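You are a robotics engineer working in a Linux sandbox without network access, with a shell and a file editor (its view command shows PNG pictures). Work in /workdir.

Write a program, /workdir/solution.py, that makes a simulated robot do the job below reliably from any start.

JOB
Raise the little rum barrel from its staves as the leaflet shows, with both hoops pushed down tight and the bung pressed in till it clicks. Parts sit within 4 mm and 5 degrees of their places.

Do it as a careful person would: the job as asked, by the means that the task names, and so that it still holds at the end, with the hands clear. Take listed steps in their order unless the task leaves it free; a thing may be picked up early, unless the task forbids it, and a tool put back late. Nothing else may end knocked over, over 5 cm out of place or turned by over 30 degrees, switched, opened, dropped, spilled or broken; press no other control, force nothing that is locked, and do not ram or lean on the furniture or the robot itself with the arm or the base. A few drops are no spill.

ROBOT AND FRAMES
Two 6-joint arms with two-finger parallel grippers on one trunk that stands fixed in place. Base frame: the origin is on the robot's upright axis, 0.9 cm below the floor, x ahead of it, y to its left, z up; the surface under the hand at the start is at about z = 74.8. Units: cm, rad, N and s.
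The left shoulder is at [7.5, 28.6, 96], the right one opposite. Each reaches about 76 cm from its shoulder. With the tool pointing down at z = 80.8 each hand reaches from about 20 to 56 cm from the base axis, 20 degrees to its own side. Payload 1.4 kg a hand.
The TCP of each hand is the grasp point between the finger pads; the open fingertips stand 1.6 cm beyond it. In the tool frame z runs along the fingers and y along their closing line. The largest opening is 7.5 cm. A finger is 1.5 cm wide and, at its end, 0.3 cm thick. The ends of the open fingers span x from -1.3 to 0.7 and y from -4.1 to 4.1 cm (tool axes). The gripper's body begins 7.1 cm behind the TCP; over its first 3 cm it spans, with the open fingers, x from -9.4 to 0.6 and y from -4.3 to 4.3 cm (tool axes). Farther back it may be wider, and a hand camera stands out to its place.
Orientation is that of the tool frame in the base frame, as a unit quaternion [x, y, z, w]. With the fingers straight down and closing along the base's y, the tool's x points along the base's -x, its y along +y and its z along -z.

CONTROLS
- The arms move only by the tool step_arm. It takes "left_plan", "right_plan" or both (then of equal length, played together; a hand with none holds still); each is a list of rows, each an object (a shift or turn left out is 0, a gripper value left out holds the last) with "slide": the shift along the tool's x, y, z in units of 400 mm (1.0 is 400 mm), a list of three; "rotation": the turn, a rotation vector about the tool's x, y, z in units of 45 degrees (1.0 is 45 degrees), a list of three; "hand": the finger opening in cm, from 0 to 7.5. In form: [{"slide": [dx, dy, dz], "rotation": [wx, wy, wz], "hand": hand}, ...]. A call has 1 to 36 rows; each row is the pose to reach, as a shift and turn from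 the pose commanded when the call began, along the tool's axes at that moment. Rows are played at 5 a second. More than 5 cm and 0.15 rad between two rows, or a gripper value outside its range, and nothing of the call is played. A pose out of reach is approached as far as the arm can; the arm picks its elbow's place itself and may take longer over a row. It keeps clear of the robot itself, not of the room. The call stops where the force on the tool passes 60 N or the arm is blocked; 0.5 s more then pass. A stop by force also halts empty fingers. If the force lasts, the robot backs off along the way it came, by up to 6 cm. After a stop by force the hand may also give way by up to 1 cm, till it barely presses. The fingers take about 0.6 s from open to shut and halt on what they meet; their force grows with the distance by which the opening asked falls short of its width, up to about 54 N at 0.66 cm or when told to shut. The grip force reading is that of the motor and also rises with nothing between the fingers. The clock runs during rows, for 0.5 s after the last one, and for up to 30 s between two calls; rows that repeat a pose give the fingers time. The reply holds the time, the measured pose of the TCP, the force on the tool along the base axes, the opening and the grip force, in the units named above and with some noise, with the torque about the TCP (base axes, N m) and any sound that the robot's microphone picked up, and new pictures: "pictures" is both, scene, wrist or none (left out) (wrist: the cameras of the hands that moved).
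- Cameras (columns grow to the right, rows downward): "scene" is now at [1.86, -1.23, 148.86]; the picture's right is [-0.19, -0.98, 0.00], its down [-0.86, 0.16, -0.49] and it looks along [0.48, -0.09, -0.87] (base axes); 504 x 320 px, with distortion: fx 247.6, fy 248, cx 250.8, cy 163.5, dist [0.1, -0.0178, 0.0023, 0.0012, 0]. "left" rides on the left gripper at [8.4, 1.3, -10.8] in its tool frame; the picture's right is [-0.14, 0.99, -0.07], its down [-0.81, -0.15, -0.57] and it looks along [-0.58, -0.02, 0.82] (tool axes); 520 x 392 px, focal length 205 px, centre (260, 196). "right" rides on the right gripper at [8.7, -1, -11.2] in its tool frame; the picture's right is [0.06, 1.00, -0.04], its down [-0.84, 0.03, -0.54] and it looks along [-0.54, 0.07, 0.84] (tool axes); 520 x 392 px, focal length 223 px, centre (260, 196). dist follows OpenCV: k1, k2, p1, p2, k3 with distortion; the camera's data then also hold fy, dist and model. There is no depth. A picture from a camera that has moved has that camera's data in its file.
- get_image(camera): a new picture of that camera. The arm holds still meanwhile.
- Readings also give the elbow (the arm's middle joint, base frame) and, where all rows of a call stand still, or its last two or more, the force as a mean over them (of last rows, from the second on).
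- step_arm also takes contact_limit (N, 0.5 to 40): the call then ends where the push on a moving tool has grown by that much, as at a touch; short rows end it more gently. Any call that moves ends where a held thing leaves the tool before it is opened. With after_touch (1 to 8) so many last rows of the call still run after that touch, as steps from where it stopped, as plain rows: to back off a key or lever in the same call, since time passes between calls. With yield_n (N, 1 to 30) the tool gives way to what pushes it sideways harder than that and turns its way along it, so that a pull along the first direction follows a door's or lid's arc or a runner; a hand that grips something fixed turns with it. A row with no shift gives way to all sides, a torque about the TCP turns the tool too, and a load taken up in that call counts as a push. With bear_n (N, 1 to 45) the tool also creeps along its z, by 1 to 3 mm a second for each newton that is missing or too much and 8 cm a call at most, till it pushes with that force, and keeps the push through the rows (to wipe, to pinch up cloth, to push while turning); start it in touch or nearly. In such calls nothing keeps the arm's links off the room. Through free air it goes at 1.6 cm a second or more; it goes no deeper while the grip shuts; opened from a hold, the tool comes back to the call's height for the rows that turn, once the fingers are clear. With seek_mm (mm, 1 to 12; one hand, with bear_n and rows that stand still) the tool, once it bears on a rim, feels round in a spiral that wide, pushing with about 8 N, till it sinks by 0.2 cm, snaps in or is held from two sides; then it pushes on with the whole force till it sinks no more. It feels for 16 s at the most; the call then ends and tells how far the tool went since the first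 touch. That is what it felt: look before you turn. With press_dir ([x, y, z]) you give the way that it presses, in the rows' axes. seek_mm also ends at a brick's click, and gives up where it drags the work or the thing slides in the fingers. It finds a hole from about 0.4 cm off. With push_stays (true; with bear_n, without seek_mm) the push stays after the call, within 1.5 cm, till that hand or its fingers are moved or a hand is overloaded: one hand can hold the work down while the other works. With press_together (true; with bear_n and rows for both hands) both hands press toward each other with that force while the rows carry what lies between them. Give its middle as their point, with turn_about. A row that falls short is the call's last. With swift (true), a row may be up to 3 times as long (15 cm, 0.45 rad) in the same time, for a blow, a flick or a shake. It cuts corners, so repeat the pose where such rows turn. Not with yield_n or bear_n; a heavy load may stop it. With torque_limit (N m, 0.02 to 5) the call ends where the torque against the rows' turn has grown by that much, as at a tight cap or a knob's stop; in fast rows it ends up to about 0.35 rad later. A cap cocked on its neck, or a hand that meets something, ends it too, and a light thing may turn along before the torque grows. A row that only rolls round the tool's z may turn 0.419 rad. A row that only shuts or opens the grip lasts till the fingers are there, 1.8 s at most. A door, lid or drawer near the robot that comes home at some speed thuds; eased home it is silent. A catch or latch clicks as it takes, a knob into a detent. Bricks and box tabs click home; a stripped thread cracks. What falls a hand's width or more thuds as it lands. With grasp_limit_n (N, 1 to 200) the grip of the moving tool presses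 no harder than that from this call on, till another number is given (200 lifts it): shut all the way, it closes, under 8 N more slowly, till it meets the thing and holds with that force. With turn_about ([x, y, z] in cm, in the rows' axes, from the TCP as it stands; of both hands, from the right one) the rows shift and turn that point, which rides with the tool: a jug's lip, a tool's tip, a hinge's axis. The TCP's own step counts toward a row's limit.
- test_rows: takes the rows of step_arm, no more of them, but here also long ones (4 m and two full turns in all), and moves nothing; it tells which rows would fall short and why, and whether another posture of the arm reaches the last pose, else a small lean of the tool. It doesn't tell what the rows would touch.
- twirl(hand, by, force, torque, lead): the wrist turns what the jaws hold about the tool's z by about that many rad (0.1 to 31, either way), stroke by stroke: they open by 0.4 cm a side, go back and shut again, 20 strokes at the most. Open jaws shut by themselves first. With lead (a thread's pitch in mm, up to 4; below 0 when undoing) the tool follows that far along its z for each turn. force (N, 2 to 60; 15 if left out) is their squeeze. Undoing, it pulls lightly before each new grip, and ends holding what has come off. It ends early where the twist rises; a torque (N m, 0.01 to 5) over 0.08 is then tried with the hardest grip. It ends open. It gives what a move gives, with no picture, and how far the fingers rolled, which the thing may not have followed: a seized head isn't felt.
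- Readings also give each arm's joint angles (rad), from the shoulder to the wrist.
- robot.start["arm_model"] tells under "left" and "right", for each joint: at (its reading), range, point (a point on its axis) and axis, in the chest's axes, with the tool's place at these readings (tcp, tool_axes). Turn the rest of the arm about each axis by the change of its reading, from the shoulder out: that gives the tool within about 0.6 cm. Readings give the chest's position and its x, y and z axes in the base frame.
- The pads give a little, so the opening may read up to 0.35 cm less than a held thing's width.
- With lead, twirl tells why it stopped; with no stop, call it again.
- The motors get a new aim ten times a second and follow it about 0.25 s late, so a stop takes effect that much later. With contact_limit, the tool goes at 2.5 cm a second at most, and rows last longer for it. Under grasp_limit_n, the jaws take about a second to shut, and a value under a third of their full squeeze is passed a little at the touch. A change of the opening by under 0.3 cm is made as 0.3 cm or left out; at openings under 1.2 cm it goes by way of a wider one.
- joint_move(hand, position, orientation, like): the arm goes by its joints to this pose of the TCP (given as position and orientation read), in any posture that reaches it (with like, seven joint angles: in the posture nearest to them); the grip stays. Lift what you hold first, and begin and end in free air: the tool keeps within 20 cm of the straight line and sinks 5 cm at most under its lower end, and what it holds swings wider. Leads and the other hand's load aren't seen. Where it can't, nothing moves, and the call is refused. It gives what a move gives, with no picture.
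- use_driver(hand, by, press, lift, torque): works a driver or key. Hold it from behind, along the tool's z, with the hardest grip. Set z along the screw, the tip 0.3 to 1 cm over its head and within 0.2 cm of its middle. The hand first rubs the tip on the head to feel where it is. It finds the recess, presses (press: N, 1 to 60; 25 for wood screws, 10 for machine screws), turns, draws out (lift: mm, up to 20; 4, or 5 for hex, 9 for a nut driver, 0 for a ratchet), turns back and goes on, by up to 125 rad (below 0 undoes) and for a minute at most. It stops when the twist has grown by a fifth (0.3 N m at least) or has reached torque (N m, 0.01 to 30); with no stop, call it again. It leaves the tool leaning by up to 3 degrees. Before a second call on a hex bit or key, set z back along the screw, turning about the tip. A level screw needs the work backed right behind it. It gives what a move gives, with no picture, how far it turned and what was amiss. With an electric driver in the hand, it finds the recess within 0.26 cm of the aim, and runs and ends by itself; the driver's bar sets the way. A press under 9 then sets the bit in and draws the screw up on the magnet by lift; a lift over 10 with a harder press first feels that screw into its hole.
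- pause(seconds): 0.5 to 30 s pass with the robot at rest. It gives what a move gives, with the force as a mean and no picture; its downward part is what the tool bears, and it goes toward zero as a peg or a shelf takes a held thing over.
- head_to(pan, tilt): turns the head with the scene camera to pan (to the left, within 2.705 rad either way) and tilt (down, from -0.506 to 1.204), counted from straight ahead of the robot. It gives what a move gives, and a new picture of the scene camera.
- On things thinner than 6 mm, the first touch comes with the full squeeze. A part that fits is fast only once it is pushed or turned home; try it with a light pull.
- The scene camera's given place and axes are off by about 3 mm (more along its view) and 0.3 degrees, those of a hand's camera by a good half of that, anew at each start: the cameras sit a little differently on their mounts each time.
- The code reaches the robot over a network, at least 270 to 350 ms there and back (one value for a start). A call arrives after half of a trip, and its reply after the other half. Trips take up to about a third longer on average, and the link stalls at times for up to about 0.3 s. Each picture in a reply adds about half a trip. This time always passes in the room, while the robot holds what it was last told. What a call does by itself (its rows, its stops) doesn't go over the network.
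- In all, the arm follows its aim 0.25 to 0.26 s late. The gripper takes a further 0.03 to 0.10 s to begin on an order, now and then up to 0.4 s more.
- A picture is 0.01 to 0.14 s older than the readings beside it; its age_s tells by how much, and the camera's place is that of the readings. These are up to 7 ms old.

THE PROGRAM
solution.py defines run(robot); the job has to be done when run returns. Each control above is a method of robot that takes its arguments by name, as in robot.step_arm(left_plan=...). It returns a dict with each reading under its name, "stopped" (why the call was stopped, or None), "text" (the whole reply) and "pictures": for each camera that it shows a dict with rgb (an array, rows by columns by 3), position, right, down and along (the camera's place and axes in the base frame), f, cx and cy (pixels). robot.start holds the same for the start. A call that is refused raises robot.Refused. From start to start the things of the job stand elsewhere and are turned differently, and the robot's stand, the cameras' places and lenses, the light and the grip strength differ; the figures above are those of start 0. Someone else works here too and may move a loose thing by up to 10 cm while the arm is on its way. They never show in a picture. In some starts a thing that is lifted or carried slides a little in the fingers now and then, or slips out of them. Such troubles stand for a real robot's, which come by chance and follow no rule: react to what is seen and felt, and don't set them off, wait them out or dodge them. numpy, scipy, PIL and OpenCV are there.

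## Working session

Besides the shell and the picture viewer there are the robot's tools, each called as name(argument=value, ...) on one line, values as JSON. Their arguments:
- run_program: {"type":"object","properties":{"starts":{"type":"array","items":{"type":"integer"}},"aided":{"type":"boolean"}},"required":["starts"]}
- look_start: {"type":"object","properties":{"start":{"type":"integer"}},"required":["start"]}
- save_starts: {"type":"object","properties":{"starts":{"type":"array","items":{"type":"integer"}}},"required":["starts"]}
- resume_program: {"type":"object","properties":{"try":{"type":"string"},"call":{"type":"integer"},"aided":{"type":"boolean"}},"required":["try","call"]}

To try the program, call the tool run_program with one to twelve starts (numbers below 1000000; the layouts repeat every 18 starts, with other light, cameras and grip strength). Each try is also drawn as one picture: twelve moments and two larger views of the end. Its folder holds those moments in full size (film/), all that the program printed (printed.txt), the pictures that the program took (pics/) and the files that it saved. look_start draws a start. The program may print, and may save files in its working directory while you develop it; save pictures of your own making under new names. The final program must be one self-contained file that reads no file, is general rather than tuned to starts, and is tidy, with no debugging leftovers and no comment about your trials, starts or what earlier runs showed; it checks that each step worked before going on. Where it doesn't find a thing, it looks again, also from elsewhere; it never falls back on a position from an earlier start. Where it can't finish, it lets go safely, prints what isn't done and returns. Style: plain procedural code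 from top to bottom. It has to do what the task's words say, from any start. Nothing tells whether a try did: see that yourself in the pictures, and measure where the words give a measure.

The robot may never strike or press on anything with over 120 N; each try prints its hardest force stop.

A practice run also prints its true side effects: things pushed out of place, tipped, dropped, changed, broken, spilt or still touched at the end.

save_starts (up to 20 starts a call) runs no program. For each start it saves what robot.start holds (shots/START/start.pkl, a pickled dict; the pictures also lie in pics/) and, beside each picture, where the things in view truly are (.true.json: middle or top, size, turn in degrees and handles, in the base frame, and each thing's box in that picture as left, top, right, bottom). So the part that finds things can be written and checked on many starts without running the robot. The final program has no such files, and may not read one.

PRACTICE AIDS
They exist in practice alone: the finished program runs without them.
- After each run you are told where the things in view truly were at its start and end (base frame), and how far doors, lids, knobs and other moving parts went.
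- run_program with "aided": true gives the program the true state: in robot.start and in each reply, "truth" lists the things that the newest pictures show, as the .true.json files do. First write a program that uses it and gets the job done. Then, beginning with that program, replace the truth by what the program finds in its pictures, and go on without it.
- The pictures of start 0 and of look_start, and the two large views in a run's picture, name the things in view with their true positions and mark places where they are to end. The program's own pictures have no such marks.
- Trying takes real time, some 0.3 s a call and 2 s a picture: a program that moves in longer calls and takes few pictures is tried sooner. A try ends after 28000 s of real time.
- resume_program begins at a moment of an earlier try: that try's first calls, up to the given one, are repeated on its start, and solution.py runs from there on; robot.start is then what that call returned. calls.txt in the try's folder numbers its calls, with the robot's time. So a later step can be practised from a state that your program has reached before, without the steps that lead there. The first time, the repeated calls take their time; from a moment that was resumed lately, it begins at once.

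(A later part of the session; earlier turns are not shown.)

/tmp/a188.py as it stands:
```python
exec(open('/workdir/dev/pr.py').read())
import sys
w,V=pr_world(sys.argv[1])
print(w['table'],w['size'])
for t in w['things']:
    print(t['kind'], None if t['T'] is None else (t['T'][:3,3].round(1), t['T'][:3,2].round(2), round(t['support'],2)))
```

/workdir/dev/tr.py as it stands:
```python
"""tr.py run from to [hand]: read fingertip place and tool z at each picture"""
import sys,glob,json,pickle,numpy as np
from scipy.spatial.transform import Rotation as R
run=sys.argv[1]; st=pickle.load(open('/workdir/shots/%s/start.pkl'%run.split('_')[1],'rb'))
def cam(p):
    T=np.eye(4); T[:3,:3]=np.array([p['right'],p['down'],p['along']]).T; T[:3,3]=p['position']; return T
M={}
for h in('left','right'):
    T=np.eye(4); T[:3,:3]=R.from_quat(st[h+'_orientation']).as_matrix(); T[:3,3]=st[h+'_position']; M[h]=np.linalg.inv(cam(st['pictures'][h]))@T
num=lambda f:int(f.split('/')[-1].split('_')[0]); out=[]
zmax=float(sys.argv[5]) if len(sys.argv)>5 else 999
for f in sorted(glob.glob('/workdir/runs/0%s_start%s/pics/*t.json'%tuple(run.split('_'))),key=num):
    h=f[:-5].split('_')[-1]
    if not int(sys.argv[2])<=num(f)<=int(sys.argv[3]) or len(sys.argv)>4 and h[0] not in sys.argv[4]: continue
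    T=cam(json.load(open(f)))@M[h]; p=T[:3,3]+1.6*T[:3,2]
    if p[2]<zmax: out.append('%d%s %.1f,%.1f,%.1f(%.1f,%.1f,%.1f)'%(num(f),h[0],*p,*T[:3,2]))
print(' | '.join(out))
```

run_program(starts=[194,195,196,197,198,199,200,201,202,203])

```text
start 194: the program ran to its end; ended at 4308 s after 2119 calls; force stops 0; side effects: none; picture: runs/075_start194/film.png
truly, at the start (base frame, cm): barrel foot middle [58.7, -0.7, 77.1], turned 107.0 degrees; tap stave middle [51.5, 21.2, 82.8], turned 0.0 degrees; oak stave middle [66.1, 23.4, 75.6], turned -162.0 degrees; oak stave middle [30.3, 16.8, 75.6], turned 48.0 degrees; oak stave middle [45.2, 35.6, 75.6], turned 2.0 degrees; oak stave middle [39.6, 9.5, 76.6], turned 97.0 degrees; oak stave middle [28.3, -19.0, 75.6], turned -36.0 degrees; oak stave middle [60.6, -31.8, 75.7], turned -63.0 degrees; wide hoop middle [55.9, 32.6, 75.3], turned -93.0 degrees; small hoop middle [48.3, -34.3, 75.1], turned -101.0 degrees; barrel head middle [32.0, -0.6, 75.6], turned -19.0 degrees; barrel bung middle [33.7, -22.5, 75.9], turned -120.0 degrees; bung block middle [35.4, -29.3, 75.5], turned -58.0 degrees; stave block middle [47.8, -16.7, 76.0], turned -96.0 degrees; stave block middle [51.2, 18.2, 76.0], turned -96.0 degrees
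truly, at the end (base frame, cm): barrel foot middle [41.2, -2.9, 77.1], turned 179.0 degrees; tap stave middle [41.3, 4.7, 85.3], turned 180.0 degrees; oak stave middle [45.4, 1.1, 85.3], turned 134.0 degrees; oak stave middle [41.1, -8.7, 85.3], turned -1.0 degrees; oak stave middle [35.4, -2.8, 85.3], turned -91.0 degrees; oak stave middle [37.2, 1.2, 85.3], turned -136.0 degrees; oak stave middle [37.1, -6.9, 85.3], turned -46.0 degrees; oak stave middle [45.2, -7.0, 85.3], turned 44.0 degrees; oak stave middle [47.0, -3.0, 85.3], turned 89.0 degrees; wide hoop middle [41.2, -2.9, 89.2], turned 137.0 degrees; small hoop middle [41.3, -2.9, 93.0], turned -45.0 degrees; barrel head middle [41.3, -2.9, 93.3], turned -91.0 degrees; barrel bung middle [41.3, -2.9, 94.6], turned 179.0 degrees; bung block middle [35.4, -29.3, 75.5], turned -58.0 degrees; stave block middle [47.8, -16.8, 76.0], turned -95.0 degrees; stave block middle [51.2, 18.2, 76.0], turned -96.0 degrees
Trouble: the foot is not where it was thought to be
Trouble: the foot is not where it was thought to be
Trouble: the foot is not where it was thought to be
Trouble: the foot's rivets were not to be seen
Trouble: the right hand missed its grip on the oak stave
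Trouble: the left hand missed its grip on the oak stave
Trouble: the left hand missed its grip on the oak stave
Trouble: no hand could take the oak stave as it lay
Trouble: the left arm was stopped: stopped in row 2 (left hand): the held thing left the tool; the commanded pose is now the measured one
Trouble: the left hand missed its grip on the oak stave
Trouble: the left hand missed its grip on the oak stave

start 195: the program ran to its end; ended at 3066 s after 1666 calls; force stops 0; side effects: none; picture: runs/075_start195/film.png
truly, at the start (base frame, cm): barrel foot middle [41.9, -1.6, 77.1], turned -103.0 degrees; tap stave middle [27.8, 26.5, 76.1], turned 129.0 degrees; oak stave middle [58.6, 0.5, 75.7], turned 178.0 degrees; oak stave middle [24.4, 10.5, 75.7], turned 77.0 degrees; oak stave middle [52.4, 25.6, 75.7], turned 76.0 degrees; oak stave middle [48.3, -27.9, 75.9], turned -64.0 degrees; oak stave middle [28.5, -41.9, 75.7], turned 41.0 degrees; oak stave middle [28.8, -12.8, 75.7], turned -95.0 degrees; oak stave middle [56.8, -27.8, 76.0], turned -176.0 degrees; wide hoop middle [47.8, -40.3, 75.4], turned -76.0 degrees; small hoop middle [42.5, 43.4, 75.3], turned 172.0 degrees; barrel head middle [27.3, -2.0, 75.7], turned -84.0 degrees; barrel bung middle [21.9, -15.8, 75.9], turned -93.0 degrees; bung block middle [35.4, -35.9, 75.6], turned -67.0 degrees; stave block middle [41.5, 20.3, 76.1], turned -111.0 degrees; stave block middle [45.1, -19.2, 76.1], turned -45.0 degrees
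truly, at the end (base frame, cm): barrel foot middle [42.0, -1.6, 77.1], turned -103.0 degrees; tap stave middle [35.1, 0.0, 84.7], turned -103.0 degrees; oak stave middle [47.3, -2.9, 84.7], turned 77.0 degrees; oak stave middle [43.3, 3.6, 84.7], turned 166.0 degrees; oak stave middle [40.8, -6.9, 84.7], turned -12.0 degrees; oak stave middle [39.2, 2.9, 84.7], turned -148.0 degrees; oak stave middle [44.9, -6.2, 84.7], turned 32.0 degrees; oak stave middle [37.5, -4.5, 84.7], turned -57.0 degrees; oak stave middle [46.6, 1.2, 84.7], turned 122.0 degrees; wide hoop middle [42.0, -1.6, 88.3], turned -96.0 degrees; small hoop middle [42.1, -1.6, 91.7], turned -155.0 degrees; barrel head middle [42.1, -1.7, 92.1], turned -148.0 degrees; barrel bung middle [42.1, -1.7, 93.3], turned -177.0 degrees; bung block middle [35.4, -35.9, 75.6], turned -67.0 degrees; stave block middle [41.5, 20.3, 76.1], turned -111.0 degrees; stave block middle [45.0, -19.1, 76.1], turned -46.0 degrees
Trouble: the right hand missed its grip on the oak stave
Trouble: the right hand missed its grip on the oak stave
Trouble: the right arm was stopped: stopped in row 30 (right hand): the arm was blocked (hand on something outside); the commanded pose is now the measured one
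Trouble: the right arm was stopped: stopped in row 30 (right hand): the arm was blocked (hand on something outside); the commanded pose is now the measured one
Trouble: the left arm was stopped: stopped in row 30 (left hand): the arm was blocked (hand on something outside); the commanded pose is now the measured one
Trouble: the right arm was stopped: stopped in row 30 (right hand): the arm was blocked (hand on something outside); the commanded pose is now the measured one

start 196: the program ran to its end; ended at 5016 s after 2350 calls; force stops 0; side effects: none; picture: runs/075_start196/film.png
truly, at the start (base frame, cm): barrel foot middle [41.5, 0.1, 76.3], turned -100.0 degrees; tap stave middle [26.1, 12.6, 76.5], turned -149.0 degrees; oak stave middle [22.3, 28.3, 74.9], turned -104.0 degrees; oak stave middle [42.3, 17.7, 82.4], turned -66.0 degrees; oak stave middle [55.3, 11.5, 74.9], turned 159.0 degrees; oak stave middle [58.7, -22.7, 74.9], turned 14.0 degrees; oak stave middle [60.4, -5.5, 74.9], turned 13.0 degrees; oak stave middle [45.5, -16.5, 82.4], turned -89.0 degrees; oak stave middle [56.2, -9.1, 75.2], turned -169.0 degrees; wide hoop middle [53.1, -40.0, 74.7], turned -55.0 degrees; small hoop middle [40.3, 36.4, 74.5], turned 64.0 degrees; barrel head middle [23.8, -6.4, 75.0], turned -33.0 degrees; barrel bung middle [26.8, -24.7, 75.2], turned 11.0 degrees; bung block middle [28.5, -35.8, 74.9], turned -121.0 degrees; stave block middle [40.4, 16.9, 75.3], turned -66.0 degrees; stave block middle [43.5, -16.5, 75.3], turned -88.0 degrees
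truly, at the end (base frame, cm): barrel foot middle [38.2, 0.0, 76.3], turned -100.0 degrees; tap stave middle [31.3, 1.2, 83.9], turned -100.0 degrees; oak stave middle [43.5, -0.9, 83.9], turned 79.0 degrees; oak stave middle [33.8, -3.1, 83.9], turned -56.0 degrees; oak stave middle [41.3, -4.4, 83.9], turned 34.0 degrees; oak stave middle [35.2, 4.4, 83.9], turned -146.0 degrees; oak stave middle [39.2, 5.3, 83.9], turned 169.0 degrees; oak stave middle [37.3, -5.3, 83.9], turned -11.0 degrees; oak stave middle [42.6, 3.1, 83.9], turned 125.0 degrees; wide hoop middle [38.2, 0.0, 88.0], turned 75.0 degrees; small hoop middle [38.2, 0.0, 91.0], turned -48.0 degrees; barrel head middle [38.2, 0.0, 91.3], turned -101.0 degrees; barrel bung middle [38.2, 0.0, 92.6], turned -50.0 degrees; bung block middle [28.5, -35.8, 74.9], turned -121.0 degrees; stave block middle [40.4, 16.9, 75.3], turned -66.0 degrees; stave block middle [43.4, -16.5, 75.3], turned -89.0 degrees
Trouble: the right hand missed its grip on the oak stave
Trouble: the right hand missed its grip on the oak stave
Trouble: the right hand missed its grip on the oak stave
Trouble: no hand could take the oak stave as it lay
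Trouble: no hand could take the oak stave as it lay
Trouble: the right hand missed its grip on the oak stave
Trouble: the right hand missed its grip on the oak stave
Trouble: the right hand missed its grip on the oak stave
Trouble: the right arm was stopped: stopped in row 1 (right hand): the held thing left the tool; the commanded pose is now the measured one
Trouble: the right hand missed its grip on the oak stave
Trouble: the right arm was stopped: stopped in row 1 (right hand): the held thing left the tool; the commanded pose is now the measured one
Trouble: the right hand missed its grip on the oak stave
Trouble: no hand could take the oak stave as it lay
Trouble: the small hoop slipped out of the left hand

start 197: the program ran to its end; ended at 3319 s after 1726 calls; force stops 0; side effects: none; picture: runs/075_start197/film.png
truly, at the start (base frame, cm): barrel foot middle [52.3, -7.1, 76.5], turned 5.0 degrees; tap stave middle [33.6, 23.4, 76.8], turned 58.0 degrees; oak stave middle [63.5, 10.7, 75.0], turned -159.0 degrees; oak stave middle [51.4, 22.9, 75.0], turned 93.0 degrees; oak stave middle [52.4, 14.2, 83.1], turned -82.0 degrees; oak stave middle [31.1, -15.7, 75.9], turned 157.0 degrees; oak stave middle [43.7, -21.4, 83.1], turned -94.0 degrees; oak stave middle [32.2, -42.4, 75.0], turned 40.0 degrees; oak stave middle [58.2, -16.6, 77.1], turned -62.0 degrees; wide hoop middle [52.6, 35.1, 74.6], turned -71.0 degrees; small hoop middle [57.7, -35.9, 74.5], turned 15.0 degrees; barrel head middle [33.8, -10.0, 75.0], turned 171.0 degrees; barrel bung middle [31.5, -26.8, 75.2], turned -40.0 degrees; stave block middle [47.4, -21.7, 75.4], turned -94.0 degrees; bung block middle [36.6, -34.4, 74.9], turned -102.0 degrees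; stave block middle [44.3, 13.1, 75.4], turned -82.0 degrees
truly, at the end (base frame, cm): barrel foot middle [44.6, -4.3, 76.5], turned 4.0 degrees; tap stave middle [45.1, -12.0, 84.8], turned 3.0 degrees; oak stave middle [40.8, -8.6, 84.8], turned -41.0 degrees; oak stave middle [38.8, -4.6, 84.8], turned -87.0 degrees; oak stave middle [48.6, 0.0, 84.8], turned 138.0 degrees; oak stave middle [49.0, -8.2, 84.8], turned 48.0 degrees; oak stave middle [44.4, 1.6, 84.8], turned -178.0 degrees; oak stave middle [40.3, -0.4, 84.8], turned -132.0 degrees; oak stave middle [50.5, -4.0, 84.8], turned 93.0 degrees; wide hoop middle [44.7, -4.3, 88.7], turned -156.0 degrees; small hoop middle [44.7, -4.4, 92.5], turned 86.0 degrees; barrel head middle [44.7, -4.3, 92.9], turned 48.0 degrees; barrel bung middle [44.7, -4.3, 94.2], turned -93.0 degrees; bung block middle [36.6, -34.4, 74.9], turned -102.0 degrees; stave block middle [47.3, -21.5, 75.4], turned -94.0 degrees; stave block middle [44.3, 13.1, 75.4], turned -82.0 degrees
Trouble: the foot is not where it was thought to be
Trouble: the foot is not where it was thought to be
Trouble: the foot is not where it was thought to be

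start 198: the program ran to its end; ended at 4893 s after 2299 calls; force stops 0; side effects: none; picture: runs/075_start198/film.png
truly, at the start (base frame, cm): barrel foot middle [49.0, -12.5, 77.5], turned -20.0 degrees; tap stave middle [34.0, 2.2, 76.5], turned -153.0 degrees; oak stave middle [66.8, 1.0, 76.0], turned -46.0 degrees; oak stave middle [53.4, 3.3, 79.4], turned -40.0 degrees; oak stave middle [67.4, 15.6, 76.0], turned -107.0 degrees; oak stave middle [29.1, -19.0, 76.0], turned -52.0 degrees; oak stave middle [44.9, -30.8, 84.0], turned -103.0 degrees; oak stave middle [46.7, -50.1, 76.7], turned 64.0 degrees; oak stave middle [61.8, -10.2, 76.0], turned -143.0 degrees; wide hoop middle [42.7, 26.5, 75.7], turned -96.0 degrees; small hoop middle [49.1, -51.5, 75.6], turned 147.0 degrees; barrel head middle [32.7, -9.1, 76.0], turned -89.0 degrees; barrel bung middle [26.5, -44.4, 76.3], turned 42.0 degrees; bung block middle [30.2, -34.7, 75.9], turned -143.0 degrees; stave block middle [48.5, -31.6, 76.5], turned -102.0 degrees; stave block middle [49.0, 4.5, 76.5], turned -100.0 degrees
truly, at the end (base frame, cm): barrel foot middle [39.2, -9.1, 77.5], turned -21.0 degrees; tap stave middle [36.5, -16.4, 85.7], turned -21.0 degrees; oak stave middle [41.4, -3.6, 85.7], turned 158.0 degrees; oak stave middle [41.6, -14.6, 85.7], turned 24.0 degrees; oak stave middle [34.1, -7.1, 85.7], turned -111.0 degrees; oak stave middle [37.0, -3.8, 85.7], turned -155.0 degrees; oak stave middle [44.6, -6.7, 85.7], turned 114.0 degrees; oak stave middle [44.8, -11.3, 85.7], turned 69.0 degrees; oak stave middle [34.0, -11.6, 85.7], turned -66.0 degrees; wide hoop middle [40.0, -9.3, 92.8], turned -76.0 degrees; small hoop middle [49.1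, -51.5, 75.6], turned 147.0 degrees; barrel head middle [47.6, 14.6, 76.0], turned -16.0 degrees; bung block middle [30.2, -34.7, 75.9], turned -143.0 degrees; stave block middle [48.5, -31.6, 76.5], turned -102.0 degrees
Trouble: the left hand stayed 0.8 cm off its aim
Trouble: the right hand missed its grip on the oak stave
Trouble: the right hand missed its grip on the oak stave
Trouble: the oak stave is not where it was thought to be
Trouble: no hand could take the oak stave as it lay
Trouble: the right hand missed its grip on the oak stave
Trouble: no hand could take the oak stave as it lay
Trouble: the foot is not where it was thought to be
Trouble: the foot is not where it was thought to be
Trouble: the left hand stayed 1.7 cm off its aim
Trouble: the oak stave is not where it was thought to be
Trouble: no hand could take the oak stave as it lay
Trouble: the right hand stayed 1.9 cm off its aim
Trouble: the right hand stayed 1.2 cm off its aim
Trouble: the oak stave is not where it was thought to be
Trouble: the oak stave is not where it was thought to be
Trouble: the oak stave is not where it was thought to be
Trouble: no hand could take the oak stave as it lay
Not done: stave 5, stave 6, stave 7, stave 8, wide hoop, head, small hoop, bung

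start 199: the program ran to its end; ended at 3561 s after 1610 calls; force stops 0; side effects: none; picture: runs/075_start199/film.png
truly, at the start (base frame, cm): barrel foot middle [47.9, -2.4, 77.0], turned 85.0 degrees; tap stave middle [34.2, 29.1, 75.6], turned -175.0 degrees; oak stave middle [43.5, 31.4, 75.5], turned -145.0 degrees; oak stave middle [34.6, 9.5, 75.5], turned 62.0 degrees; oak stave middle [59.9, 11.2, 75.5], turned -97.0 degrees; oak stave middle [50.5, -19.6, 78.2], turned 13.0 degrees; oak stave middle [61.4, -7.6, 75.5], turned 135.0 degrees; oak stave middle [59.5, -32.3, 75.5], turned 124.0 degrees; oak stave middle [26.3, -13.1, 75.5], turned -96.0 degrees; wide hoop middle [57.0, 34.0, 75.2], turned 178.0 degrees; small hoop middle [42.8, -38.2, 75.1], turned -8.0 degrees; barrel head middle [31.1, -1.5, 75.5], turned 84.0 degrees; barrel bung middle [24.3, -25.1, 75.8], turned -61.0 degrees; stave block middle [47.0, -20.2, 76.0], turned -97.0 degrees; bung block middle [30.2, -32.8, 75.4], turned -125.0 degrees; stave block middle [53.8, 19.3, 76.0], turned -89.0 degrees
truly, at the end (base frame, cm): barrel foot middle [36.8, 1.0, 77.0], turned 92.0 degrees; tap stave middle [44.0, 1.2, 85.2], turned 92.0 degrees; oak stave middle [32.4, 5.0, 85.1], turned -133.0 degrees; oak stave middle [36.7, -4.8, 85.1], turned 2.0 degrees; oak stave middle [40.6, -3.0, 85.1], turned 47.0 degrees; oak stave middle [40.4, 5.1, 85.1], turned 136.0 degrees; oak stave middle [36.4, 6.7, 85.1], turned -179.0 degrees; oak stave middle [30.9, 0.8, 85.1], turned -88.0 degrees; oak stave middle [32.6, -3.2, 85.1], turned -44.0 degrees; wide hoop middle [36.2, 0.9, 90.1], turned 162.0 degrees; small hoop middle [42.8, -38.2, 75.1], turned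 -8.0 degrees; barrel head middle [32.9, -45.5, 75.5], turned 81.0 degrees; barrel bung middle [24.3, -25.1, 75.8], turned -61.0 degrees; bung block middle [30.0, -33.0, 75.4], turned -125.0 degrees; stave block middle [47.0, -20.2, 76.0], turned -97.0 degrees; stave block middle [53.8, 19.3, 76.0], turned -89.0 degrees
Trouble: the foot is not where it was thought to be
Trouble: the foot is not where it was thought to be
Trouble: no tap stave was found
Trouble: no tap stave was found
Trouble: no tap stave was found
Trouble: no hand could take the tap stave as it lay
Trouble: no hand could take the tap stave as it lay
Trouble: the tap stave is not where it was thought to be
Trouble: no hand could take the tap stave as it lay
Trouble: no hand could take the oak stave as it lay
Trouble: no hand could take the oak stave as it lay
Not done: stave 4, wide hoop, head, small hoop, bung

start 200: the program ran to its end; ended at 3195 s after 1691 calls; force stops 0; side effects: none; picture: runs/075_start200/film.png
truly, at the start (base frame, cm): barrel foot middle [52.7, 2.7, 76.2], turned -92.0 degrees; tap stave middle [39.2, 1.6, 75.5], turned 6.0 degrees; oak stave middle [66.5, 14.0, 74.8], turned 43.0 degrees; oak stave middle [30.0, 18.9, 74.8], turned -31.0 degrees; oak stave middle [36.7, 31.4, 74.8], turned -93.0 degrees; oak stave middle [35.0, -36.1, 74.8], turned 16.0 degrees; oak stave middle [46.7, -39.7, 74.8], turned 165.0 degrees; oak stave middle [69.2, 3.8, 74.8], turned 44.0 degrees; oak stave middle [40.5, -14.7, 74.8], turned 178.0 degrees; wide hoop middle [69.7, -31.4, 74.5], turned -42.0 degrees; small hoop middle [56.7, 38.5, 74.3], turned 178.0 degrees; barrel head middle [37.5, 0.2, 74.8], turned -56.0 degrees; barrel bung middle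 [31.4, -12.3, 75.0], turned -174.0 degrees; stave block middle [48.5, 20.8, 77.4], turned -80.0 degrees; bung block middle [42.6, -29.4, 76.6], turned -110.0 degrees; stave block middle [56.9, -13.0, 75.2], turned -55.0 degrees
truly, at the end (base frame, cm): barrel foot middle [38.2, 3.4, 76.2], turned -91.0 degrees; tap stave middle [31.0, 3.5, 84.0], turned -91.0 degrees; oak stave middle [38.4, 8.8, 84.0], turned 179.0 degrees; oak stave middle [38.1, -2.1, 84.0], turned -1.0 degrees; oak stave middle [42.0, -0.7, 84.0], turned 43.0 degrees; oak stave middle [42.2, 7.2, 84.0], turned 134.0 degrees; oak stave middle [43.8, 3.2, 84.0], turned 88.0 degrees; oak stave middle [34.5, 7.3, 84.0], turned -136.0 degrees; oak stave middle [34.3, -0.4, 84.0], turned -46.0 degrees; wide hoop middle [38.3, 3.3, 87.7], turned 35.0 degrees; small hoop middle [38.3, 3.4, 91.2], turned 120.0 degrees; barrel head middle [38.3, 3.4, 91.6], turned 44.0 degrees; barrel bung middle [38.3, 3.4, 92.8], turned 120.0 degrees; bung block middle [42.6, -29.4, 76.6], turned -110.0 degrees; stave block middle [48.5, 20.8, 77.4], turned -80.0 degrees
Trouble: the right hand missed its grip on the oak stave
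Trouble: the right hand missed its grip on the oak stave
Trouble: no hand could take the oak stave as it lay

start 201: the program ran to its end; ended at 2397 s after 1374 calls; force stops 0; side effects: none; picture: runs/075_start201/film.png
truly, at the start (base frame, cm): barrel foot middle [45.2, 3.3, 76.9], turned 6.0 degrees; tap stave middle [31.7, 22.2, 82.9], turned -89.0 degrees; oak stave middle [22.5, 21.7, 75.6], turned 93.0 degrees; oak stave middle [57.3, 33.4, 75.6], turned -56.0 degrees; oak stave middle [59.6, 19.0, 76.0], turned 39.0 degrees; oak stave middle [25.9, -1.7, 75.5], turned 44.0 degrees; oak stave middle [25.1, -13.2, 75.6], turned -149.0 degrees; oak stave middle [57.4, 7.2, 75.5], turned 168.0 degrees; oak stave middle [59.7, -7.6, 75.6], turned 162.0 degrees; wide hoop middle [50.0, -34.1, 75.3], turned 28.0 degrees; small hoop middle [36.1, 41.3, 75.1], turned -139.0 degrees; barrel head middle [25.2, 11.5, 75.6], turned -67.0 degrees; barrel bung middle [46.7, -20.2, 75.8], turned -70.0 degrees; bung block middle [33.5, -29.3, 75.5], turned -59.0 degrees; stave block middle [43.2, -12.5, 75.9], turned -89.0 degrees; stave block middle [42.3, 22.5, 75.9], turned -89.0 degrees
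truly, at the end (base frame, cm): barrel foot middle [39.5, 2.1, 76.9], turned 7.0 degrees; tap stave middle [40.5, -4.9, 84.6], turned 7.0 degrees; oak stave middle [34.2, 1.4, 84.6], turned -83.0 degrees; oak stave middle [36.3, -2.1, 84.6], turned -38.0 degrees; oak stave middle [38.8, 7.5, 84.6], turned -172.0 degrees; oak stave middle [43.8, -1.1, 84.6], turned 53.0 degrees; oak stave middle [44.9, 2.9, 84.6], turned 98.0 degrees; oak stave middle [35.3, 5.4, 84.6], turned -127.0 degrees; oak stave middle [42.8, 6.4, 84.6], turned 143.0 degrees; wide hoop middle [39.5, 2.1, 88.2], turned 142.0 degrees; small hoop middle [39.5, 2.2, 91.8], turned 54.0 degrees; barrel head middle [39.5, 2.1, 92.0], turned 8.0 degrees; barrel bung middle [39.5, 2.1, 93.2], turned -96.0 degrees; bung block middle [33.5, -29.3, 75.5], turned -59.0 degrees; stave block middle [42.3, 22.5, 75.9], turned -89.0 degrees; stave block middle [43.2, -12.5, 75.9], turned -89.0 degrees
Trouble: the wide hoop is not where it was thought to be

start 202: the program ran to its end; ended at 2619 s after 1419 calls; force stops 0; side effects: none; picture: runs/075_start202/film.png
truly, at the start (base frame, cm): barrel foot middle [43.8, 11.3, 76.3], turned -67.0 degrees; tap stave middle [24.7, 26.1, 76.4], turned -145.0 degrees; oak stave middle [57.9, 32.5, 75.0], turned -166.0 degrees; oak stave middle [47.2, 37.2, 75.0], turned 71.0 degrees; oak stave middle [33.2, 33.4, 75.0], turned 113.0 degrees; oak stave middle [25.9, -10.1, 75.0], turned 95.0 degrees; oak stave middle [64.2, -9.4, 75.0], turned -28.0 degrees; oak stave middle [55.1, -16.9, 75.0], turned 59.0 degrees; oak stave middle [60.6, 5.1, 75.0], turned -87.0 degrees; wide hoop middle [47.3, 55.5, 74.7], turned 83.0 degrees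; small hoop middle [63.7, -29.0, 74.6], turned -114.0 degrees; barrel head middle [28.7, 9.4, 75.0], turned 103.0 degrees; barrel bung middle [44.4, -21.1, 75.2], turned -138.0 degrees; stave block middle [41.8, 27.4, 77.4], turned -82.0 degrees; bung block middle [36.3, -18.7, 74.9], turned -71.0 degrees; stave block middle [46.9, -7.1, 77.4], turned -81.0 degrees
truly, at the end (base frame, cm): barrel foot middle [43.8, 11.3, 76.3], turned -67.0 degrees; tap stave middle [37.6, 8.7, 83.5], turned -67.0 degrees; oak stave middle [45.8, 6.7, 83.5], turned 23.0 degrees; oak stave middle [39.1, 13.2, 83.5], turned -112.0 degrees; oak stave middle [45.6, 16.1, 83.5], turned 159.0 degrees; oak stave middle [48.5, 9.4, 83.5], turned 68.0 degrees; oak stave middle [41.8, 16.0, 83.5], turned -157.0 degrees; oak stave middle [41.9, 6.6, 83.5], turned -22.0 degrees; oak stave middle [48.4, 13.4, 83.5], turned 113.0 degrees; wide hoop middle [43.7, 11.3, 87.0], turned -11.0 degrees; small hoop middle [43.8, 11.3, 90.3], turned -97.0 degrees; barrel head middle [43.7, 11.3, 90.5], turned 158.0 degrees; barrel bung middle [43.7, 11.3, 91.7], turned -168.0 degrees; stave block middle [41.8, 27.4, 77.4], turned -82.0 degrees; bung block middle [36.3, -18.7, 74.9], turned -71.0 degrees
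Trouble: the left hand missed its grip on the oak stave
Trouble: the left hand stayed 1.1 cm off its aim

start 203: the program ran to its end; ended at 2614 s after 1490 calls; force stops 0; side effects: none; picture: runs/075_start203/film.png
truly, at the start (base frame, cm): barrel foot middle [44.3, -6.2, 76.8], turned -107.0 degrees; tap stave middle [36.5, 25.1, 75.4], turned -117.0 degrees; oak stave middle [55.4, 20.5, 75.4], turned -144.0 degrees; oak stave middle [62.8, 19.0, 75.9], turned 103.0 degrees; oak stave middle [65.7, 23.8, 76.0], turned -169.0 degrees; oak stave middle [22.1, -12.4, 75.5], turned -5.0 degrees; oak stave middle [54.2, -15.6, 77.1], turned -139.0 degrees; oak stave middle [57.0, -6.4, 75.4], turned 179.0 degrees; oak stave middle [54.1, -28.1, 75.4], turned 14.0 degrees; wide hoop middle [49.1, -52.0, 75.1], turned 34.0 degrees; small hoop middle [45.7, 35.0, 74.9], turned 108.0 degrees; barrel head middle [24.6, -2.6, 75.4], turned -52.0 degrees; barrel bung middle [22.8, -28.8, 75.7], turned -93.0 degrees; stave block middle [40.8, -26.9, 78.1], turned -142.0 degrees; bung block middle [20.6, -36.5, 75.3], turned -93.0 degrees; stave block middle [40.4, 9.0, 75.8], turned -93.0 degrees
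truly, at the end (base frame, cm): barrel foot middle [44.3, -6.3, 76.8], turned -107.0 degrees; tap stave middle [37.1, -4.2, 84.9], turned -106.0 degrees; oak stave middle [45.9, -0.9, 84.9], turned 163.0 degrees; oak stave middle [49.3, -3.6, 84.9], turned 118.0 degrees; oak stave middle [49.7, -7.9, 84.9], turned 74.0 degrees; oak stave middle [41.6, -1.3, 84.9], turned -151.0 degrees; oak stave middle [47.0, -11.2, 84.9], turned 29.0 degrees; oak stave middle [39.4, -9.0, 84.9], turned -61.0 degrees; oak stave middle [42.7, -11.7, 84.9], turned -16.0 degrees; wide hoop middle [44.3, -6.3, 88.7], turned 99.0 degrees; small hoop middle [44.3, -6.3, 92.4], turned 126.0 degrees; barrel head middle [44.3, -6.3, 92.7], turned -106.0 degrees; barrel bung middle [44.3, -6.3, 94.0], turned 88.0 degrees; stave block middle [40.8, -26.9, 78.1], turned -142.0 degrees
Trouble: the left hand stayed 0.9 cm off its aim
Trouble: no hand could take the oak stave as it lay
```

```bash
cd /workdir; sed -n 215,308p src/6_finding.py; sed -n '/^def raise_stave/,/^def find_on_barrel/p' src/9_job.py | tail -52; python dev/tr.py 75_199 1330 1700 lr 96 2>&1 | tail -1 | cut -c1-100
```

```text
def overlap(w, thing, other):
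    """The share of a thing's skin that lies on the other's."""
    return np.mean(cKDTree(skin(w, other)).query(skin(w, thing)[::5], distance_upper_bound=0.5)[0] < 0.5)


def floating(w, thing, others, keenness):
    """Whether a thing would lie neither well on the table nor on or near any of the others; the keener, the more may pass."""
    own = skin(w, thing)[::5]
    return (inside_table(w, thing["T"][:3, 3]) < FROM_EDGE[thing["kind"]] - 2 * keenness and thing["kind"] != "leaflet"
            or own[:, 2].min() > w["table"] + 1.5 * (1 + keenness)
            and all(cdist(own, skin(w, other)[::3]).min() > 1 for other in others))


def try_place(w, views, images, kind, T, others, spread):
    """Fits such a thing from this rough pose on. Its merit tells how well colours and edges bear it out."""
    guess = {"kind": kind, "T": T}
    chosen = views_of(views, T[:3, 3], 7)
    views, images = [views[k] for k in chosen], [images[k] for k in chosen]
    guess["colour"] = search_colours(w, views, images, guess, spread)
    others = [other for other in others if norm(other["T"][:3, 3] - T[:3, 3]) < 25]
    guess["support"] = settle(w, views, guess, others, (16, 10, 5) if kind == "leaflet" else (8, 5, 3, 2), spread)
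    guess["merit"] = (guess["colour"] + 2 * guess["support"]) / 3 + 0.2 * (kind == "leaflet")
    if kind == "bung":      # its cap looks alike either way up, and little of it shows in the head
        guess["merit"] += 0.1 if aloft(w, T) else 0.05 - 0.1 * min(abs(skin(w, guess)[:, 2].min() - w["table"]), 1)
    return guess


def find_things(w, views, kinds, keenness=0):
    """Looks in these views for such things whose place is not known; the keener, the more places it tries."""
    for kind in dict.fromkeys(kinds):
        lost = [thing for thing in w["things"] if thing["T"] is None and thing["kind"] == kind]
        if not lost:
            continue
        images = [unexplained(w, view, known(w), kind != "bung" or keenness == 1) for view in views]
        for image in images if keenness else ():
            image[OAK:-1] = np.maximum(image[OAK:-1], (255 - image[TABLE]) // 4 * (1 + keenness) * image[-1])
        places = rough_places(w, views, images, kind, len(lost) + 3 + 5 * keenness, keenness)
        if kind in STAVES:
            places = standing_places(w, views, images) + places
        if kind == "bung":
            places = [T for T in places if abs(T[2, 2]) < 0.9] + [shift(*apply(T, 1.8 * EZ)[:2], w["table"]) @ way
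                                                                  for T in places for way in (pose(), UPENDED)]
        if kind in SEAT_HEIGHTS and the(w, "foot")["T"] is not None and "was" in lost[0]:
            sinking = on_the_way_down(w, kind, 5 if kind == "wide hoop" else 1.6, lost[0]["was"])
            for poses in [sinking] + [astray_on_head(w)] * (kind == "bung"):
                places += list(poses[np.argsort(-colour_scores(w, views, images, kind, poses, probes(w, kind, None, 160)))[:4]])
        if kind == "leaflet":
            places = [T @ pose(np.eye(3) * scale / w["size"]) for T in places[:2] for scale in (1.0, 1.05, 1.1)]
        places += [thing["was"] @ shift(*step * (EZ if kind in STAVES else EY)) for thing in lost if "was" in thing
                   for step in (0, -2.5, 2.5)]
        guesses = []
        for T in places:
            if kind in ("leaflet", "bung") or sum(guess["merit"] > 0.72 for guess in guesses) < len(lost):
                level = keenness < 1 if kind == "foot" else kind not in PARTS or abs(T[2, 2]) > 0.9 and T[2, 3] < w["table"] + 5
                spread = LEVEL if level else ANY_WAY / 4 if kind == "bung" and aloft(w, T) else ANY_WAY
                guess = try_place(w, views, images, kind, T, known(w), spread)
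                twins = [other for other in guesses + known(w) if overlap(w, guess, other) > 0.3 and other.get("seat") != "head"]
                if all(guess["merit"] > twin.get("merit", np.inf) for twin in twins):
                    guesses = [other for other in guesses if not any(other is twin for twin in twins)] + [guess]
        for guess in guesses:
            others = known(w) + [other for other in guesses if other is not guess and other["merit"] > 0.5]
            guess["merit"] -= 0.3 * floating(w, guess, others, keenness)
        guesses.sort(key=lambda guess: -guess["merit"])
        w["dbg"].append((kind, [(g["colour"], g["support"], g.get("margin", 0)) for g in guesses]))  # DEV
        for thing, guess in zip(lost, guesses):
            if guess["merit"] > 0.6 - 0.05 * keenness:
                put(w, thing, guess["T"], [0.02] * 3 + [0.3] * 3)
                if "was" in thing and norm(thing["was"][:3, 3] - thing["T"][:3, 3]) > 2.5:
                    thing["tries"] = 0


def end_signs(w, views, thing):
    """By how much a stave fits the views better as it is believed to be than end for end."""
    views = [views[k] for k in views_of(views, thing["T"][:3, 3], 7)]
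    others = [other for other in known(w, thing) if norm(other["T"][:3, 3] - thing["T"][:3, 3]) < 25]
    same, turned = (settle(w, views, {"kind": "oak stave", "T": thing["T"] @ turn}, others, (4, 2, 2), ANY_WAY / 3)
                    for turn in BOTH_WAYS)
    return same - turned


def put(w, thing, T, spread):
    """Believes the thing to be at this pose, give or take the spread."""
    thing["T"], hand = T, holder(w, thing)
    forget(w, thing["terms"], spread)
    if hand:
        w["arms"][hand]["grip"] = inverse(tool(w, hand)) @ T


def lose(thing):
    thing.update(was=thing["T"], T=None, seat=None, sought=0, ends=0, tap=np.zeros(2), kind=thing["kind"].replace("tap", "oak"))


    for out in (0.13, 0.3, 0.5, 0.7):      # the band guides it past the edge of the foot's middle
        steer(w, hand, foot, stave_seat(w, slot, 1.7, out, 0.03), HANDS, out)
        steer(w, hand, foot, stave_seat(w, slot, 0.7, out, 0.02), HANDS, 0.1 + out, 2, 1.2)
        steer(w, hand, foot, stave_seat(w, slot, -0.2, out / 2 - 0.1, 0.01), HANDS, 0.2 + out, 2, 2)
        for push in (2, 4):
            if (thing["T"] - foot["T"] @ seat)[2, 3] > 0.35:
                say("wiggle", (inverse(foot["T"] @ seat) @ thing["T"])[2, 3])  # DEV
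                work_in(w, hand, 2 * out * seat[:3, 0] - push * EZ, *seat @ SPIRAL)
        if (thing["T"] - foot["T"] @ seat)[2, 3] < 0.6:
            break
    else:
        raise RuntimeError("the %s would not go into its slot" % thing["kind"])
    let_go(w, hand)
    look(w, *HANDS)
    say("seated", slot, difference(inverse(foot["T"] @ stave_seat(w, slot)) @ thing["T"], pose()) * [57, 57, 57, 1, 1, 1], thing["support"])  # DEV
    confirm(w, thing)
    note_seats(w)
    if thing["seat"] != slot:
        raise RuntimeError("the %s does not stand in its slot" % thing["kind"])


def seat_of(w, kind, rise=0.0, yaw=0.0):
    """In the foot's frame: a hoop, the head or the bung in its place, or so far above it."""
    return shift(0, 0, w["size"] * SEAT_HEIGHTS[kind] + rise) @ spin(EZ, yaw)


def off_seat(w, thing):
    """How far a hoop, the head or the bung is above its place, how far beside it, and how much it is tilted."""
    T = inverse(the(w, "foot")["T"] @ seat_of(w, thing["kind"])) @ thing["T"]
    say("  off seat", thing["kind"], T[2, 3], T[:2, 3], np.degrees(T[:2, 2]), thing["support"])  # DEV
    return T[2, 3], norm(T[:2, 3]), norm(T[:2, 2])


def on_the_way_down(w, kind, height, T):
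    """Level, tilted and cocked poses, turned as this one, of a part between its place and this height above it."""
    foot = the(w, "foot")["T"]
    stage, bearing = grid(np.arange(6), np.arange(0, 6.2, 1.05))
    rise = height * np.array([0, 0.25, 0.5, 0.75, 1, 0.25])[stage]
    tilt = np.where(stage < 5, np.minimum(rise, height - rise) / 6, 0.28)
    poses = foot @ seat_of(w, kind, rise, bearing) @ spin(EY, tilt) @ spin(EZ, yaw_of(inverse(foot) @ T) - bearing)
    return poses[(tilt > 0) | (bearing == 0)]


def astray_on_head(w):
    """Poses in which the bung may stand or lie on the head, beside its hole."""
    lying = shift(0, 0, 1.2) @ spin(EX, np.array([-1.57, -1.11, 1.11, 1.57])) @ shift(0, 0, -1.8)
    bearing, radius, height = grid(np.arange(0, 6.2, 0.12), [2.9, 3.2], [0.8, 1.1])
    spots = the(w, "foot")["T"] @ seat_of(w, "head", height, bearing) @ shift(radius * w["size"])
    return (spots[:, None] @ np.array([pose(), UPENDED, *lying])).reshape(-1, 4, 4)


def find_on_barrel(w, thing):
FileNotFoundError: [Errno 2] No such file or directory: '/workdir/shots/199/start.pkl'
```

save_starts(starts=[194,196,197,198,199])

```text
shots/194: start.pkl, pics/000_scene.true.json, pics/000_right.true.json, pics/000_left.true.json
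shots/196: start.pkl, pics/000_scene.true.json, pics/000_right.true.json, pics/000_left.true.json
shots/197: start.pkl, pics/000_scene.true.json, pics/000_right.true.json, pics/000_left.true.json
shots/198: start.pkl, pics/000_scene.true.json, pics/000_right.true.json, pics/000_left.true.json
shots/199: start.pkl, pics/000_scene.true.json, pics/000_right.true.json, pics/000_left.true.json
```

```bash
cd /workdir; (python /tmp/a188.py 75_199 > /tmp/o199.txt 2>&1 &) ; (python /tmp/a188.py 75_198 > /tmp/o198.txt 2>&1 &); sed -n '/^def hooped/,$p' src/6_finding.py; grep -n "def take_stock\|def hooped\|def fit_world" src/*.py; sed -n '/^def fit_world/,/^def [a-z_]*(.*):$/p' src/*.py; python dev/tr.py 75_199 1050 1700 lr 96 | tail -c 2300; echo;  python dev/tr.py 75_198 1500 2400 lr 96 | tr '|' '\n' | awk '{print $1,$2}' | cut -d'(' -f1 | tail -110 | tr '\n' '|'
```

```text
def hooped(w, thing):
    """Whether this is a stave that the wide hoop holds in its place."""
    return thing["kind"] in STAVES and None not in (thing["seat"], the(w, "foot")["seat"], the(w, "wide hoop")["seat"])


def take_stock(w, views):
    """Checks the things against these views, and finds those that are missing or have been moved.
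    A missing hoop may cover the barrel, so it is sought before the parts in their places are doubted."""
    for keenness in range(4):
        fit_world(w, views, (4, 2), PLAY, 60)
        covered = keenness == 0 and any(the(w, kind)["T"] is None for kind in HOOPS)
        for thing in known(w, the(w, "leaflet")):
            built_in = thing["seat"] is not None or aloft(w, thing["T"])
            least = 0.35 * (not covered) if built_in else 0.5 if thing["kind"] in HOOPS else 0.73
            if keenness < 2 and thing["support"] < least and thing["shown"] > 40 and not (holder(w, thing) or hooped(w, thing)):
                lose(thing)
        if keenness == 3 or len(known(w)) == len(KINDS):
            break
        find_things(w, views, KINDS, keenness)
    study_staves(w, views, loose(w, *STAVES))


def find_size(w, views):
    """Finds the size that the parts come in, from the staves."""
    find_things(w, views, ["oak stave"])
    forget(w, [SIZE_TERM], 0.05)
    fit_world(w, views, (8, 6, 4, 3), PLAY / 3, 45)
    for thing in known(w):
        lose(thing)
src/5_fitting.py:140:def fit_world(w, views, reaches, play, distance):
src/6_finding.py:346:def hooped(w, thing):
src/6_finding.py:351:def take_stock(w, views):
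def fit_world(w, views, reaches, play, distance):
    """Corrects the arms' errors, the parts' size and the poses of all things within this distance of the cameras.

    Each thing is left with the number of its edge points in view and with their support.
    For the foot, those of all the parts that sit on it count too."""
    own = len(w["doubt"])
    count = own + 6 * len(views)
    stiffness = np.diag(np.r_[np.zeros(own), np.tile(play, len(views)) ** -2])
    stiffness[:own, :own] = np.linalg.inv(w["doubt"])
    drift, barrel = np.zeros(count), [thing["terms"][0] for thing in known(w) if thing["seat"] is not None]
    for reach in reaches:
        matches, slopes, moves = [], [], np.zeros((len(views), 6, count))
        for number, view in enumerate(views):
            moves[number][:, ARM_TERMS[view["hand"]]], moves[number][:, own + 6 * number + np.arange(6)] = camera_slopes(w, view)
            near = [thing for thing in known(w) if thing["kind"] != "leaflet" and in_sight(view, thing, distance)]
            faces = faces_in_view(w, view, near)
            for thing in near:
                match = edge_matches(w, view, faces, thing, reach)
                if match:
                    matches.append(match | {"owner": np.full(len(match["trust"]), thing["terms"][0])})
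                    slopes.append(match["by camera"] @ moves[number] + match["by thing"] @ thing_slopes(w, thing, count))
                    slopes[-1][:, SIZE_TERM] = match["by size"]
        for thing in w["things"]:
            thing["shown"], thing["support"] = 0, 0.0
        if not matches:
            return
        found = joined(matches)
        change, doubt, fits = best_change(found, np.concatenate(slopes), stiffness, drift, reach)
        drift += change
        w["doubt"] = (doubt + doubt.T)[:own, :own] / 2
        w["size"] *= 1 + change[SIZE_TERM]
        for view, move in zip(views, moves):
            view["T"] = nudged(view["T"], move @ change)
        for hand, arm in w["arms"].items():
            arm["errors"] += change[ARM_TERMS[hand]]
            if arm["held"]:
                arm["grip"] = nudged(arm["grip"], change[arm["held"]["terms"]])
        for thing in known(w):
            its = np.isin(found["owner"], barrel if thing["seat"] == "foot" else thing["terms"][0])
            thing["T"] = nudged(thing["T"], change[thing["terms"]])
            thing["shown"], thing["support"] = its.sum(), support(found["plain"][its], fits[its])
        carry_along(w)


def in_sight(view, thing, distance):
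1057l 26.7,6.8,94.0(0.1,-0.1,-1.0) | 1061l 47.4,-7.3,94.9(0.2,-0.3,-0.9) | 1073r 25.6,-38.4,94.6(0.0,0.1,-1.0) | 1079r 52.1,-8.3,95.6(0.3,-0.0,-1.0) | 1097r 48.5,1.6,94.8(0.3,0.0,-1.0) | 1124l 26.6,6.9,93.8(0.1,-0.1,-1.0) | 1127l 47.4,-7.4,95.1(0.2,-0.3,-0.9) | 1138r 27.0,-37.1,95.6(0.1,0.2,-1.0) | 1148r 44.2,-40.5,94.9(-0.1,-0.4,-0.9) | 1163r 48.5,1.5,94.7(0.3,0.0,-1.0) | 1171l 24.6,36.5,93.4(0.0,-0.2,-1.0) | 1190l 26.6,6.8,93.9(0.1,-0.1,-1.0) | 1194l 47.3,-7.3,94.9(0.2,-0.3,-0.9) | 1229r 48.6,1.5,94.6(0.3,0.0,-1.0) | 1238l 27.7,38.2,95.5(0.1,-0.2,-1.0) | 1244l 53.2,6.9,95.4(0.3,0.1,-0.9) | 1256l 26.7,6.7,93.9(0.1,-0.1,-1.0) | 1259l 47.4,-7.4,95.1(0.2,-0.3,-0.9) | 1295r 48.5,1.6,94.7(0.3,0.0,-1.0) | 1300r 20.2,-40.2,81.6(-0.5,0.0,-0.9) | 1302r 18.6,-40.3,79.3(-0.5,0.0,-0.9) | 1304r 17.5,-40.2,77.3(-0.5,0.0,-0.9) | 1306r 17.5,-40.2,77.5(-0.4,0.0,-0.9) | 1370r 38.9,-34.0,94.6(-0.1,-0.2,-1.0) | 1375r 19.8,-43.3,81.6(-0.5,0.1,-0.9) | 1377r 18.4,-43.2,79.4(-0.5,0.0,-0.9) | 1379r 17.1,-42.9,77.6(-0.5,0.1,-0.9) | 1381r 17.3,-43.1,77.7(-0.4,0.1,-0.9) | 1392l 27.0,38.8,95.8(0.1,-0.1,-1.0) | 1396l 50.7,5.5,95.6(0.3,0.1,-1.0) | 1413r 26.5,-37.3,94.3(0.0,0.2,-1.0) | 1437r 38.5,-37.6,94.6(-0.1,-0.2,-1.0) | 1489r 19.7,-39.9,82.0(-0.4,-0.1,-0.9) | 1491r 18.5,-39.2,79.6(-0.4,-0.1,-0.9) | 1499l 25.3,38.2,95.4(0.1,-0.1,-1.0) | 1519l 30.0,-28.9,95.8(-0.4,-0.9,-0.4) | 1522l 30.1,-28.8,95.7(-0.4,-0.9,-0.4) | 1525l 30.2,-28.8,95.7(-0.4,-0.9,-0.4) | 1560r 28.0,-22.0,92.8(-0.1,-0.2,-1.0) | 1565r 21.5,-19.5,82.7(-0.3,0.1,-1.0) | 1567r 20.6,-20.0,80.2(-0.2,0.1,-1.0) | 1569r 19.9,-20.0,78.1(-0.2,0.1,-1.0) | 1581l 22.3,37.7,91.7(-0.1,-0.2,-1.0) | 1613r 27.1,-36.3,95.7(0.1,0.2,-1.0) | 1622r 47.3,-37.4,95.3(0.0,-0.4,-0.9) | 1646l 28.6,38.9,95.2(0.1,-0.1,-1.0) | 1669r 25.7,-36.5,95.6(0.0,0.1,-1.0) |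 1675r 44.3,-38.2,95.6(-0.0,-0.4,-0.9)

1504r 51.6,13.4,91.1|1506l 44.6,13.3,89.7|1507r 51.6,13.6,91.4|1512l 43.8,17.0,92.9|1513r 51.5,13.6,91.2|1521r 43.8,8.7,95.0|1524r 43.8,8.7,95.0|1527r 43.8,8.7,95.0|1530r 43.8,8.7,95.0|1545r 31.2,-19.0,89.2|1547l 32.2,-12.2,95.2|1548r 31.2,-19.0,89.2|1550l 32.2,-12.2,95.7|1551r 31.2,-19.0,89.2|1554r 31.2,-19.0,89.2|1557r 31.2,-19.0,89.2|1559l 33.1,-11.7,95.9|1560r 31.2,-19.0,89.2|1562l 33.0,-11.7,95.6|1563r 31.2,-19.0,89.2|1565l 32.9,-11.8,95.4|1566r 31.2,-19.0,89.2|1568l 32.9,-11.6,95.6|1569r 31.2,-19.0,89.2|1571l 33.4,-11.6,94.1|1572r 31.2,-19.0,89.2|1574l 33.2,-11.8,93.9|1575r 31.2,-19.0,89.2|1577l 33.1,-11.8,93.6|1578r 31.2,-19.0,89.2|1580l 33.1,-11.7,93.8|1581r 31.2,-19.0,89.2|1583l 33.4,-11.7,93.3|1585r 31.2,-19.0,89.2|1587l 33.5,-11.7,93.0|1588r 31.2,-19.0,89.2|1590l 33.8,-11.6,92.2|1591r 31.2,-19.0,89.2|1594l 33.6,-9.7,94.9|1595r 31.2,-19.0,89.2|1603l 36.1,28.0,80.2|1605l 35.9,26.6,77.7|1607l 35.6,25.7,75.9|1609l 35.7,25.6,75.9|1613l 35.7,25.6,81.7|1627l 32.4,-12.4,95.9|1630l 32.6,-12.2,95.9|1633l 32.7,-12.2,95.9|1636l 32.5,-12.1,95.2|1639l 32.6,-12.0,95.2|1642l 32.6,-12.1,95.2|1655l 38.8,1.6,95.7|1683l 52.0,7.8,95.6|1700r 26.2,-37.8,95.4|1722l 33.4,-11.4,95.5|1724l 33.5,-12.1,95.3|1726l 33.4,-12.3,95.3|1760r 25.6,-36.9,95.8|1766r 51.5,-10.1,96.0|1780r 31.0,-67.6,82.8|1788l 26.2,35.9,95.1|1812r 25.7,-36.9,95.4|1831r 41.1,-73.4,95.4|1840r 46.9,-74.3,95.2|1851l 26.5,38.4,94.7|1860l 43.7,41.1,95.0|1874r 24.9,-35.5,94.8|1881r 52.7,-6.7,95.7|1896r 48.1,-76.2,95.3|1905r 46.8,-74.4,95.2|1913r 51.9,-32.6,82.0|1917r 51.9,-32.6,82.0|1920r 52.3,-34.0,79.5|1923r 52.4,-34.1,79.3|1926r 52.4,-34.1,79.3|1935l 26.8,36.3,95.0|1958r 25.2,-38.7,95.7|1980r 48.1,-76.1,95.1|1988r 46.8,-29.5,79.9|1992r 46.8,-29.5,79.9|1995r 46.9,-29.8,78.1|1998r 46.9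,-29.9,78.0|2007l 27.9,37.9,95.6|2030r 27.0,-38.8,95.8|2051r 48.0,-76.1,95.1|2061r 46.8,-74.3,95.0|2069r 43.1,-30.1,79.9|2073l 57.3,-17.5,90.8|2074r 43.1,-30.1,79.9|2139r 31.6,-30.6,94.5|2152r 48.0,-76.1,95.2|2160r 18.9,-31.9,81.1|2162r 17.1,-32.5,78.5|2177l 51.3,5.5,96.0|2194r 26.9,-37.9,94.3|2212r 10.7,-48.9,94.2|2215r 31.6,-40.6,94.2|2218r 28.1,-18.4,93.5|2224r 28.8,-71.0,80.4|2238l 52.7,5.0,94.4|2286r 21.1,-5.5,81.2|2288r 20.2,-5.4,78.3|2290r 19.6,-5.2,76.6|2302l 26.9,38.4,94.1|2308l 50.1,3.0,95.1|2311l 47.1,41.1,93.8|2336r 25.1,-35.8,95.3|2346r 46.1,-39.4,95.2|2355r 15.3,-19.4,95.4|2359r 39.3,-19.6,94.3|
```

```bash
cd /workdir; python dev/tr.py 75_199 930 1057 lr 99 | tr '|' '\n' | awk '{print $1,$2}' | cut -d'(' -f1 | tr '\n' '|'; echo; ls runs/075_start198/pics | grep png | sort -n | awk -F_ '$1>1640 && $1<1735' | tr '\n' ' '; echo;  ls runs/075_start199/pics | grep png | sort -n | awk -F_ '$1>985 && $1<1050' | tr '\n' ' '; python dev/cr.py 26 200 7 75_198:39.2,-9.1,88:1636:1735 75_199:36.8,1,88:985:1075
```

```text
930l 30.8,-2.9,95.3|931r 45.9,-6.4,96.3|933l 30.7,-3.0,95.6|934r 45.9,-6.4,96.3|936l 30.7,-3.2,94.8|937r 45.9,-6.4,96.3|939l 30.6,-3.1,94.2|940r 45.9,-6.4,96.3|942l 30.6,-3.1,93.9|943r 45.9,-6.4,96.3|946l 30.7,-1.9,97.0|947r 45.9,-6.4,96.3|955l 36.9,8.1,96.4|956r 28.9,-3.8,97.2|965l 36.8,7.8,96.5|966r 28.8,-3.9,97.1|968l 36.9,7.0,94.6|969r 28.8,-3.9,97.1|971l 36.9,6.5,93.6|972r 28.8,-3.9,97.1|978l 36.6,7.1,95.9|979r 28.8,-3.9,97.1|986l 41.7,6.3,95.7|987r 47.8,-4.4,92.3|998l 24.7,39.3,95.2|1004l 51.9,4.1,97.1|1021r 28.0,-34.9,96.9|1027r 48.0,-37.4,98.1|1042l 24.2,37.8,93.8|1048l 45.8,39.3,96.3|1051l 46.5,50.4,98.9|1057l 26.7,6.8,94.0|
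1642_left.png 1643_right.png 1646_left.png 1647_right.png 1655_left.png 1656_right.png 1665_left.png 1666_right.png 1674_left.png 1677_left.png 1680_left.png 1683_left.png 1686_left.png 1689_left.png 1692_left.png 1697_right.png 1700_right.png 1703_right.png 1706_right.png 1709_right.png 1712_right.png 1715_right.png 1720_left.png 1722_left.png 1724_left.png 1726_left.png 1733_left.png 
986_left.png 987_right.png 995_left.png 998_left.png 1001_left.png 1004_left.png 1007_left.png 1010_left.png 1013_left.png 1018_right.png 1021_right.png 1024_right.png 1027_right.png 1030_right.png 1034_right.png 1039_left.png 1042_left.png 1045_left.png 1048_left.png 29
```

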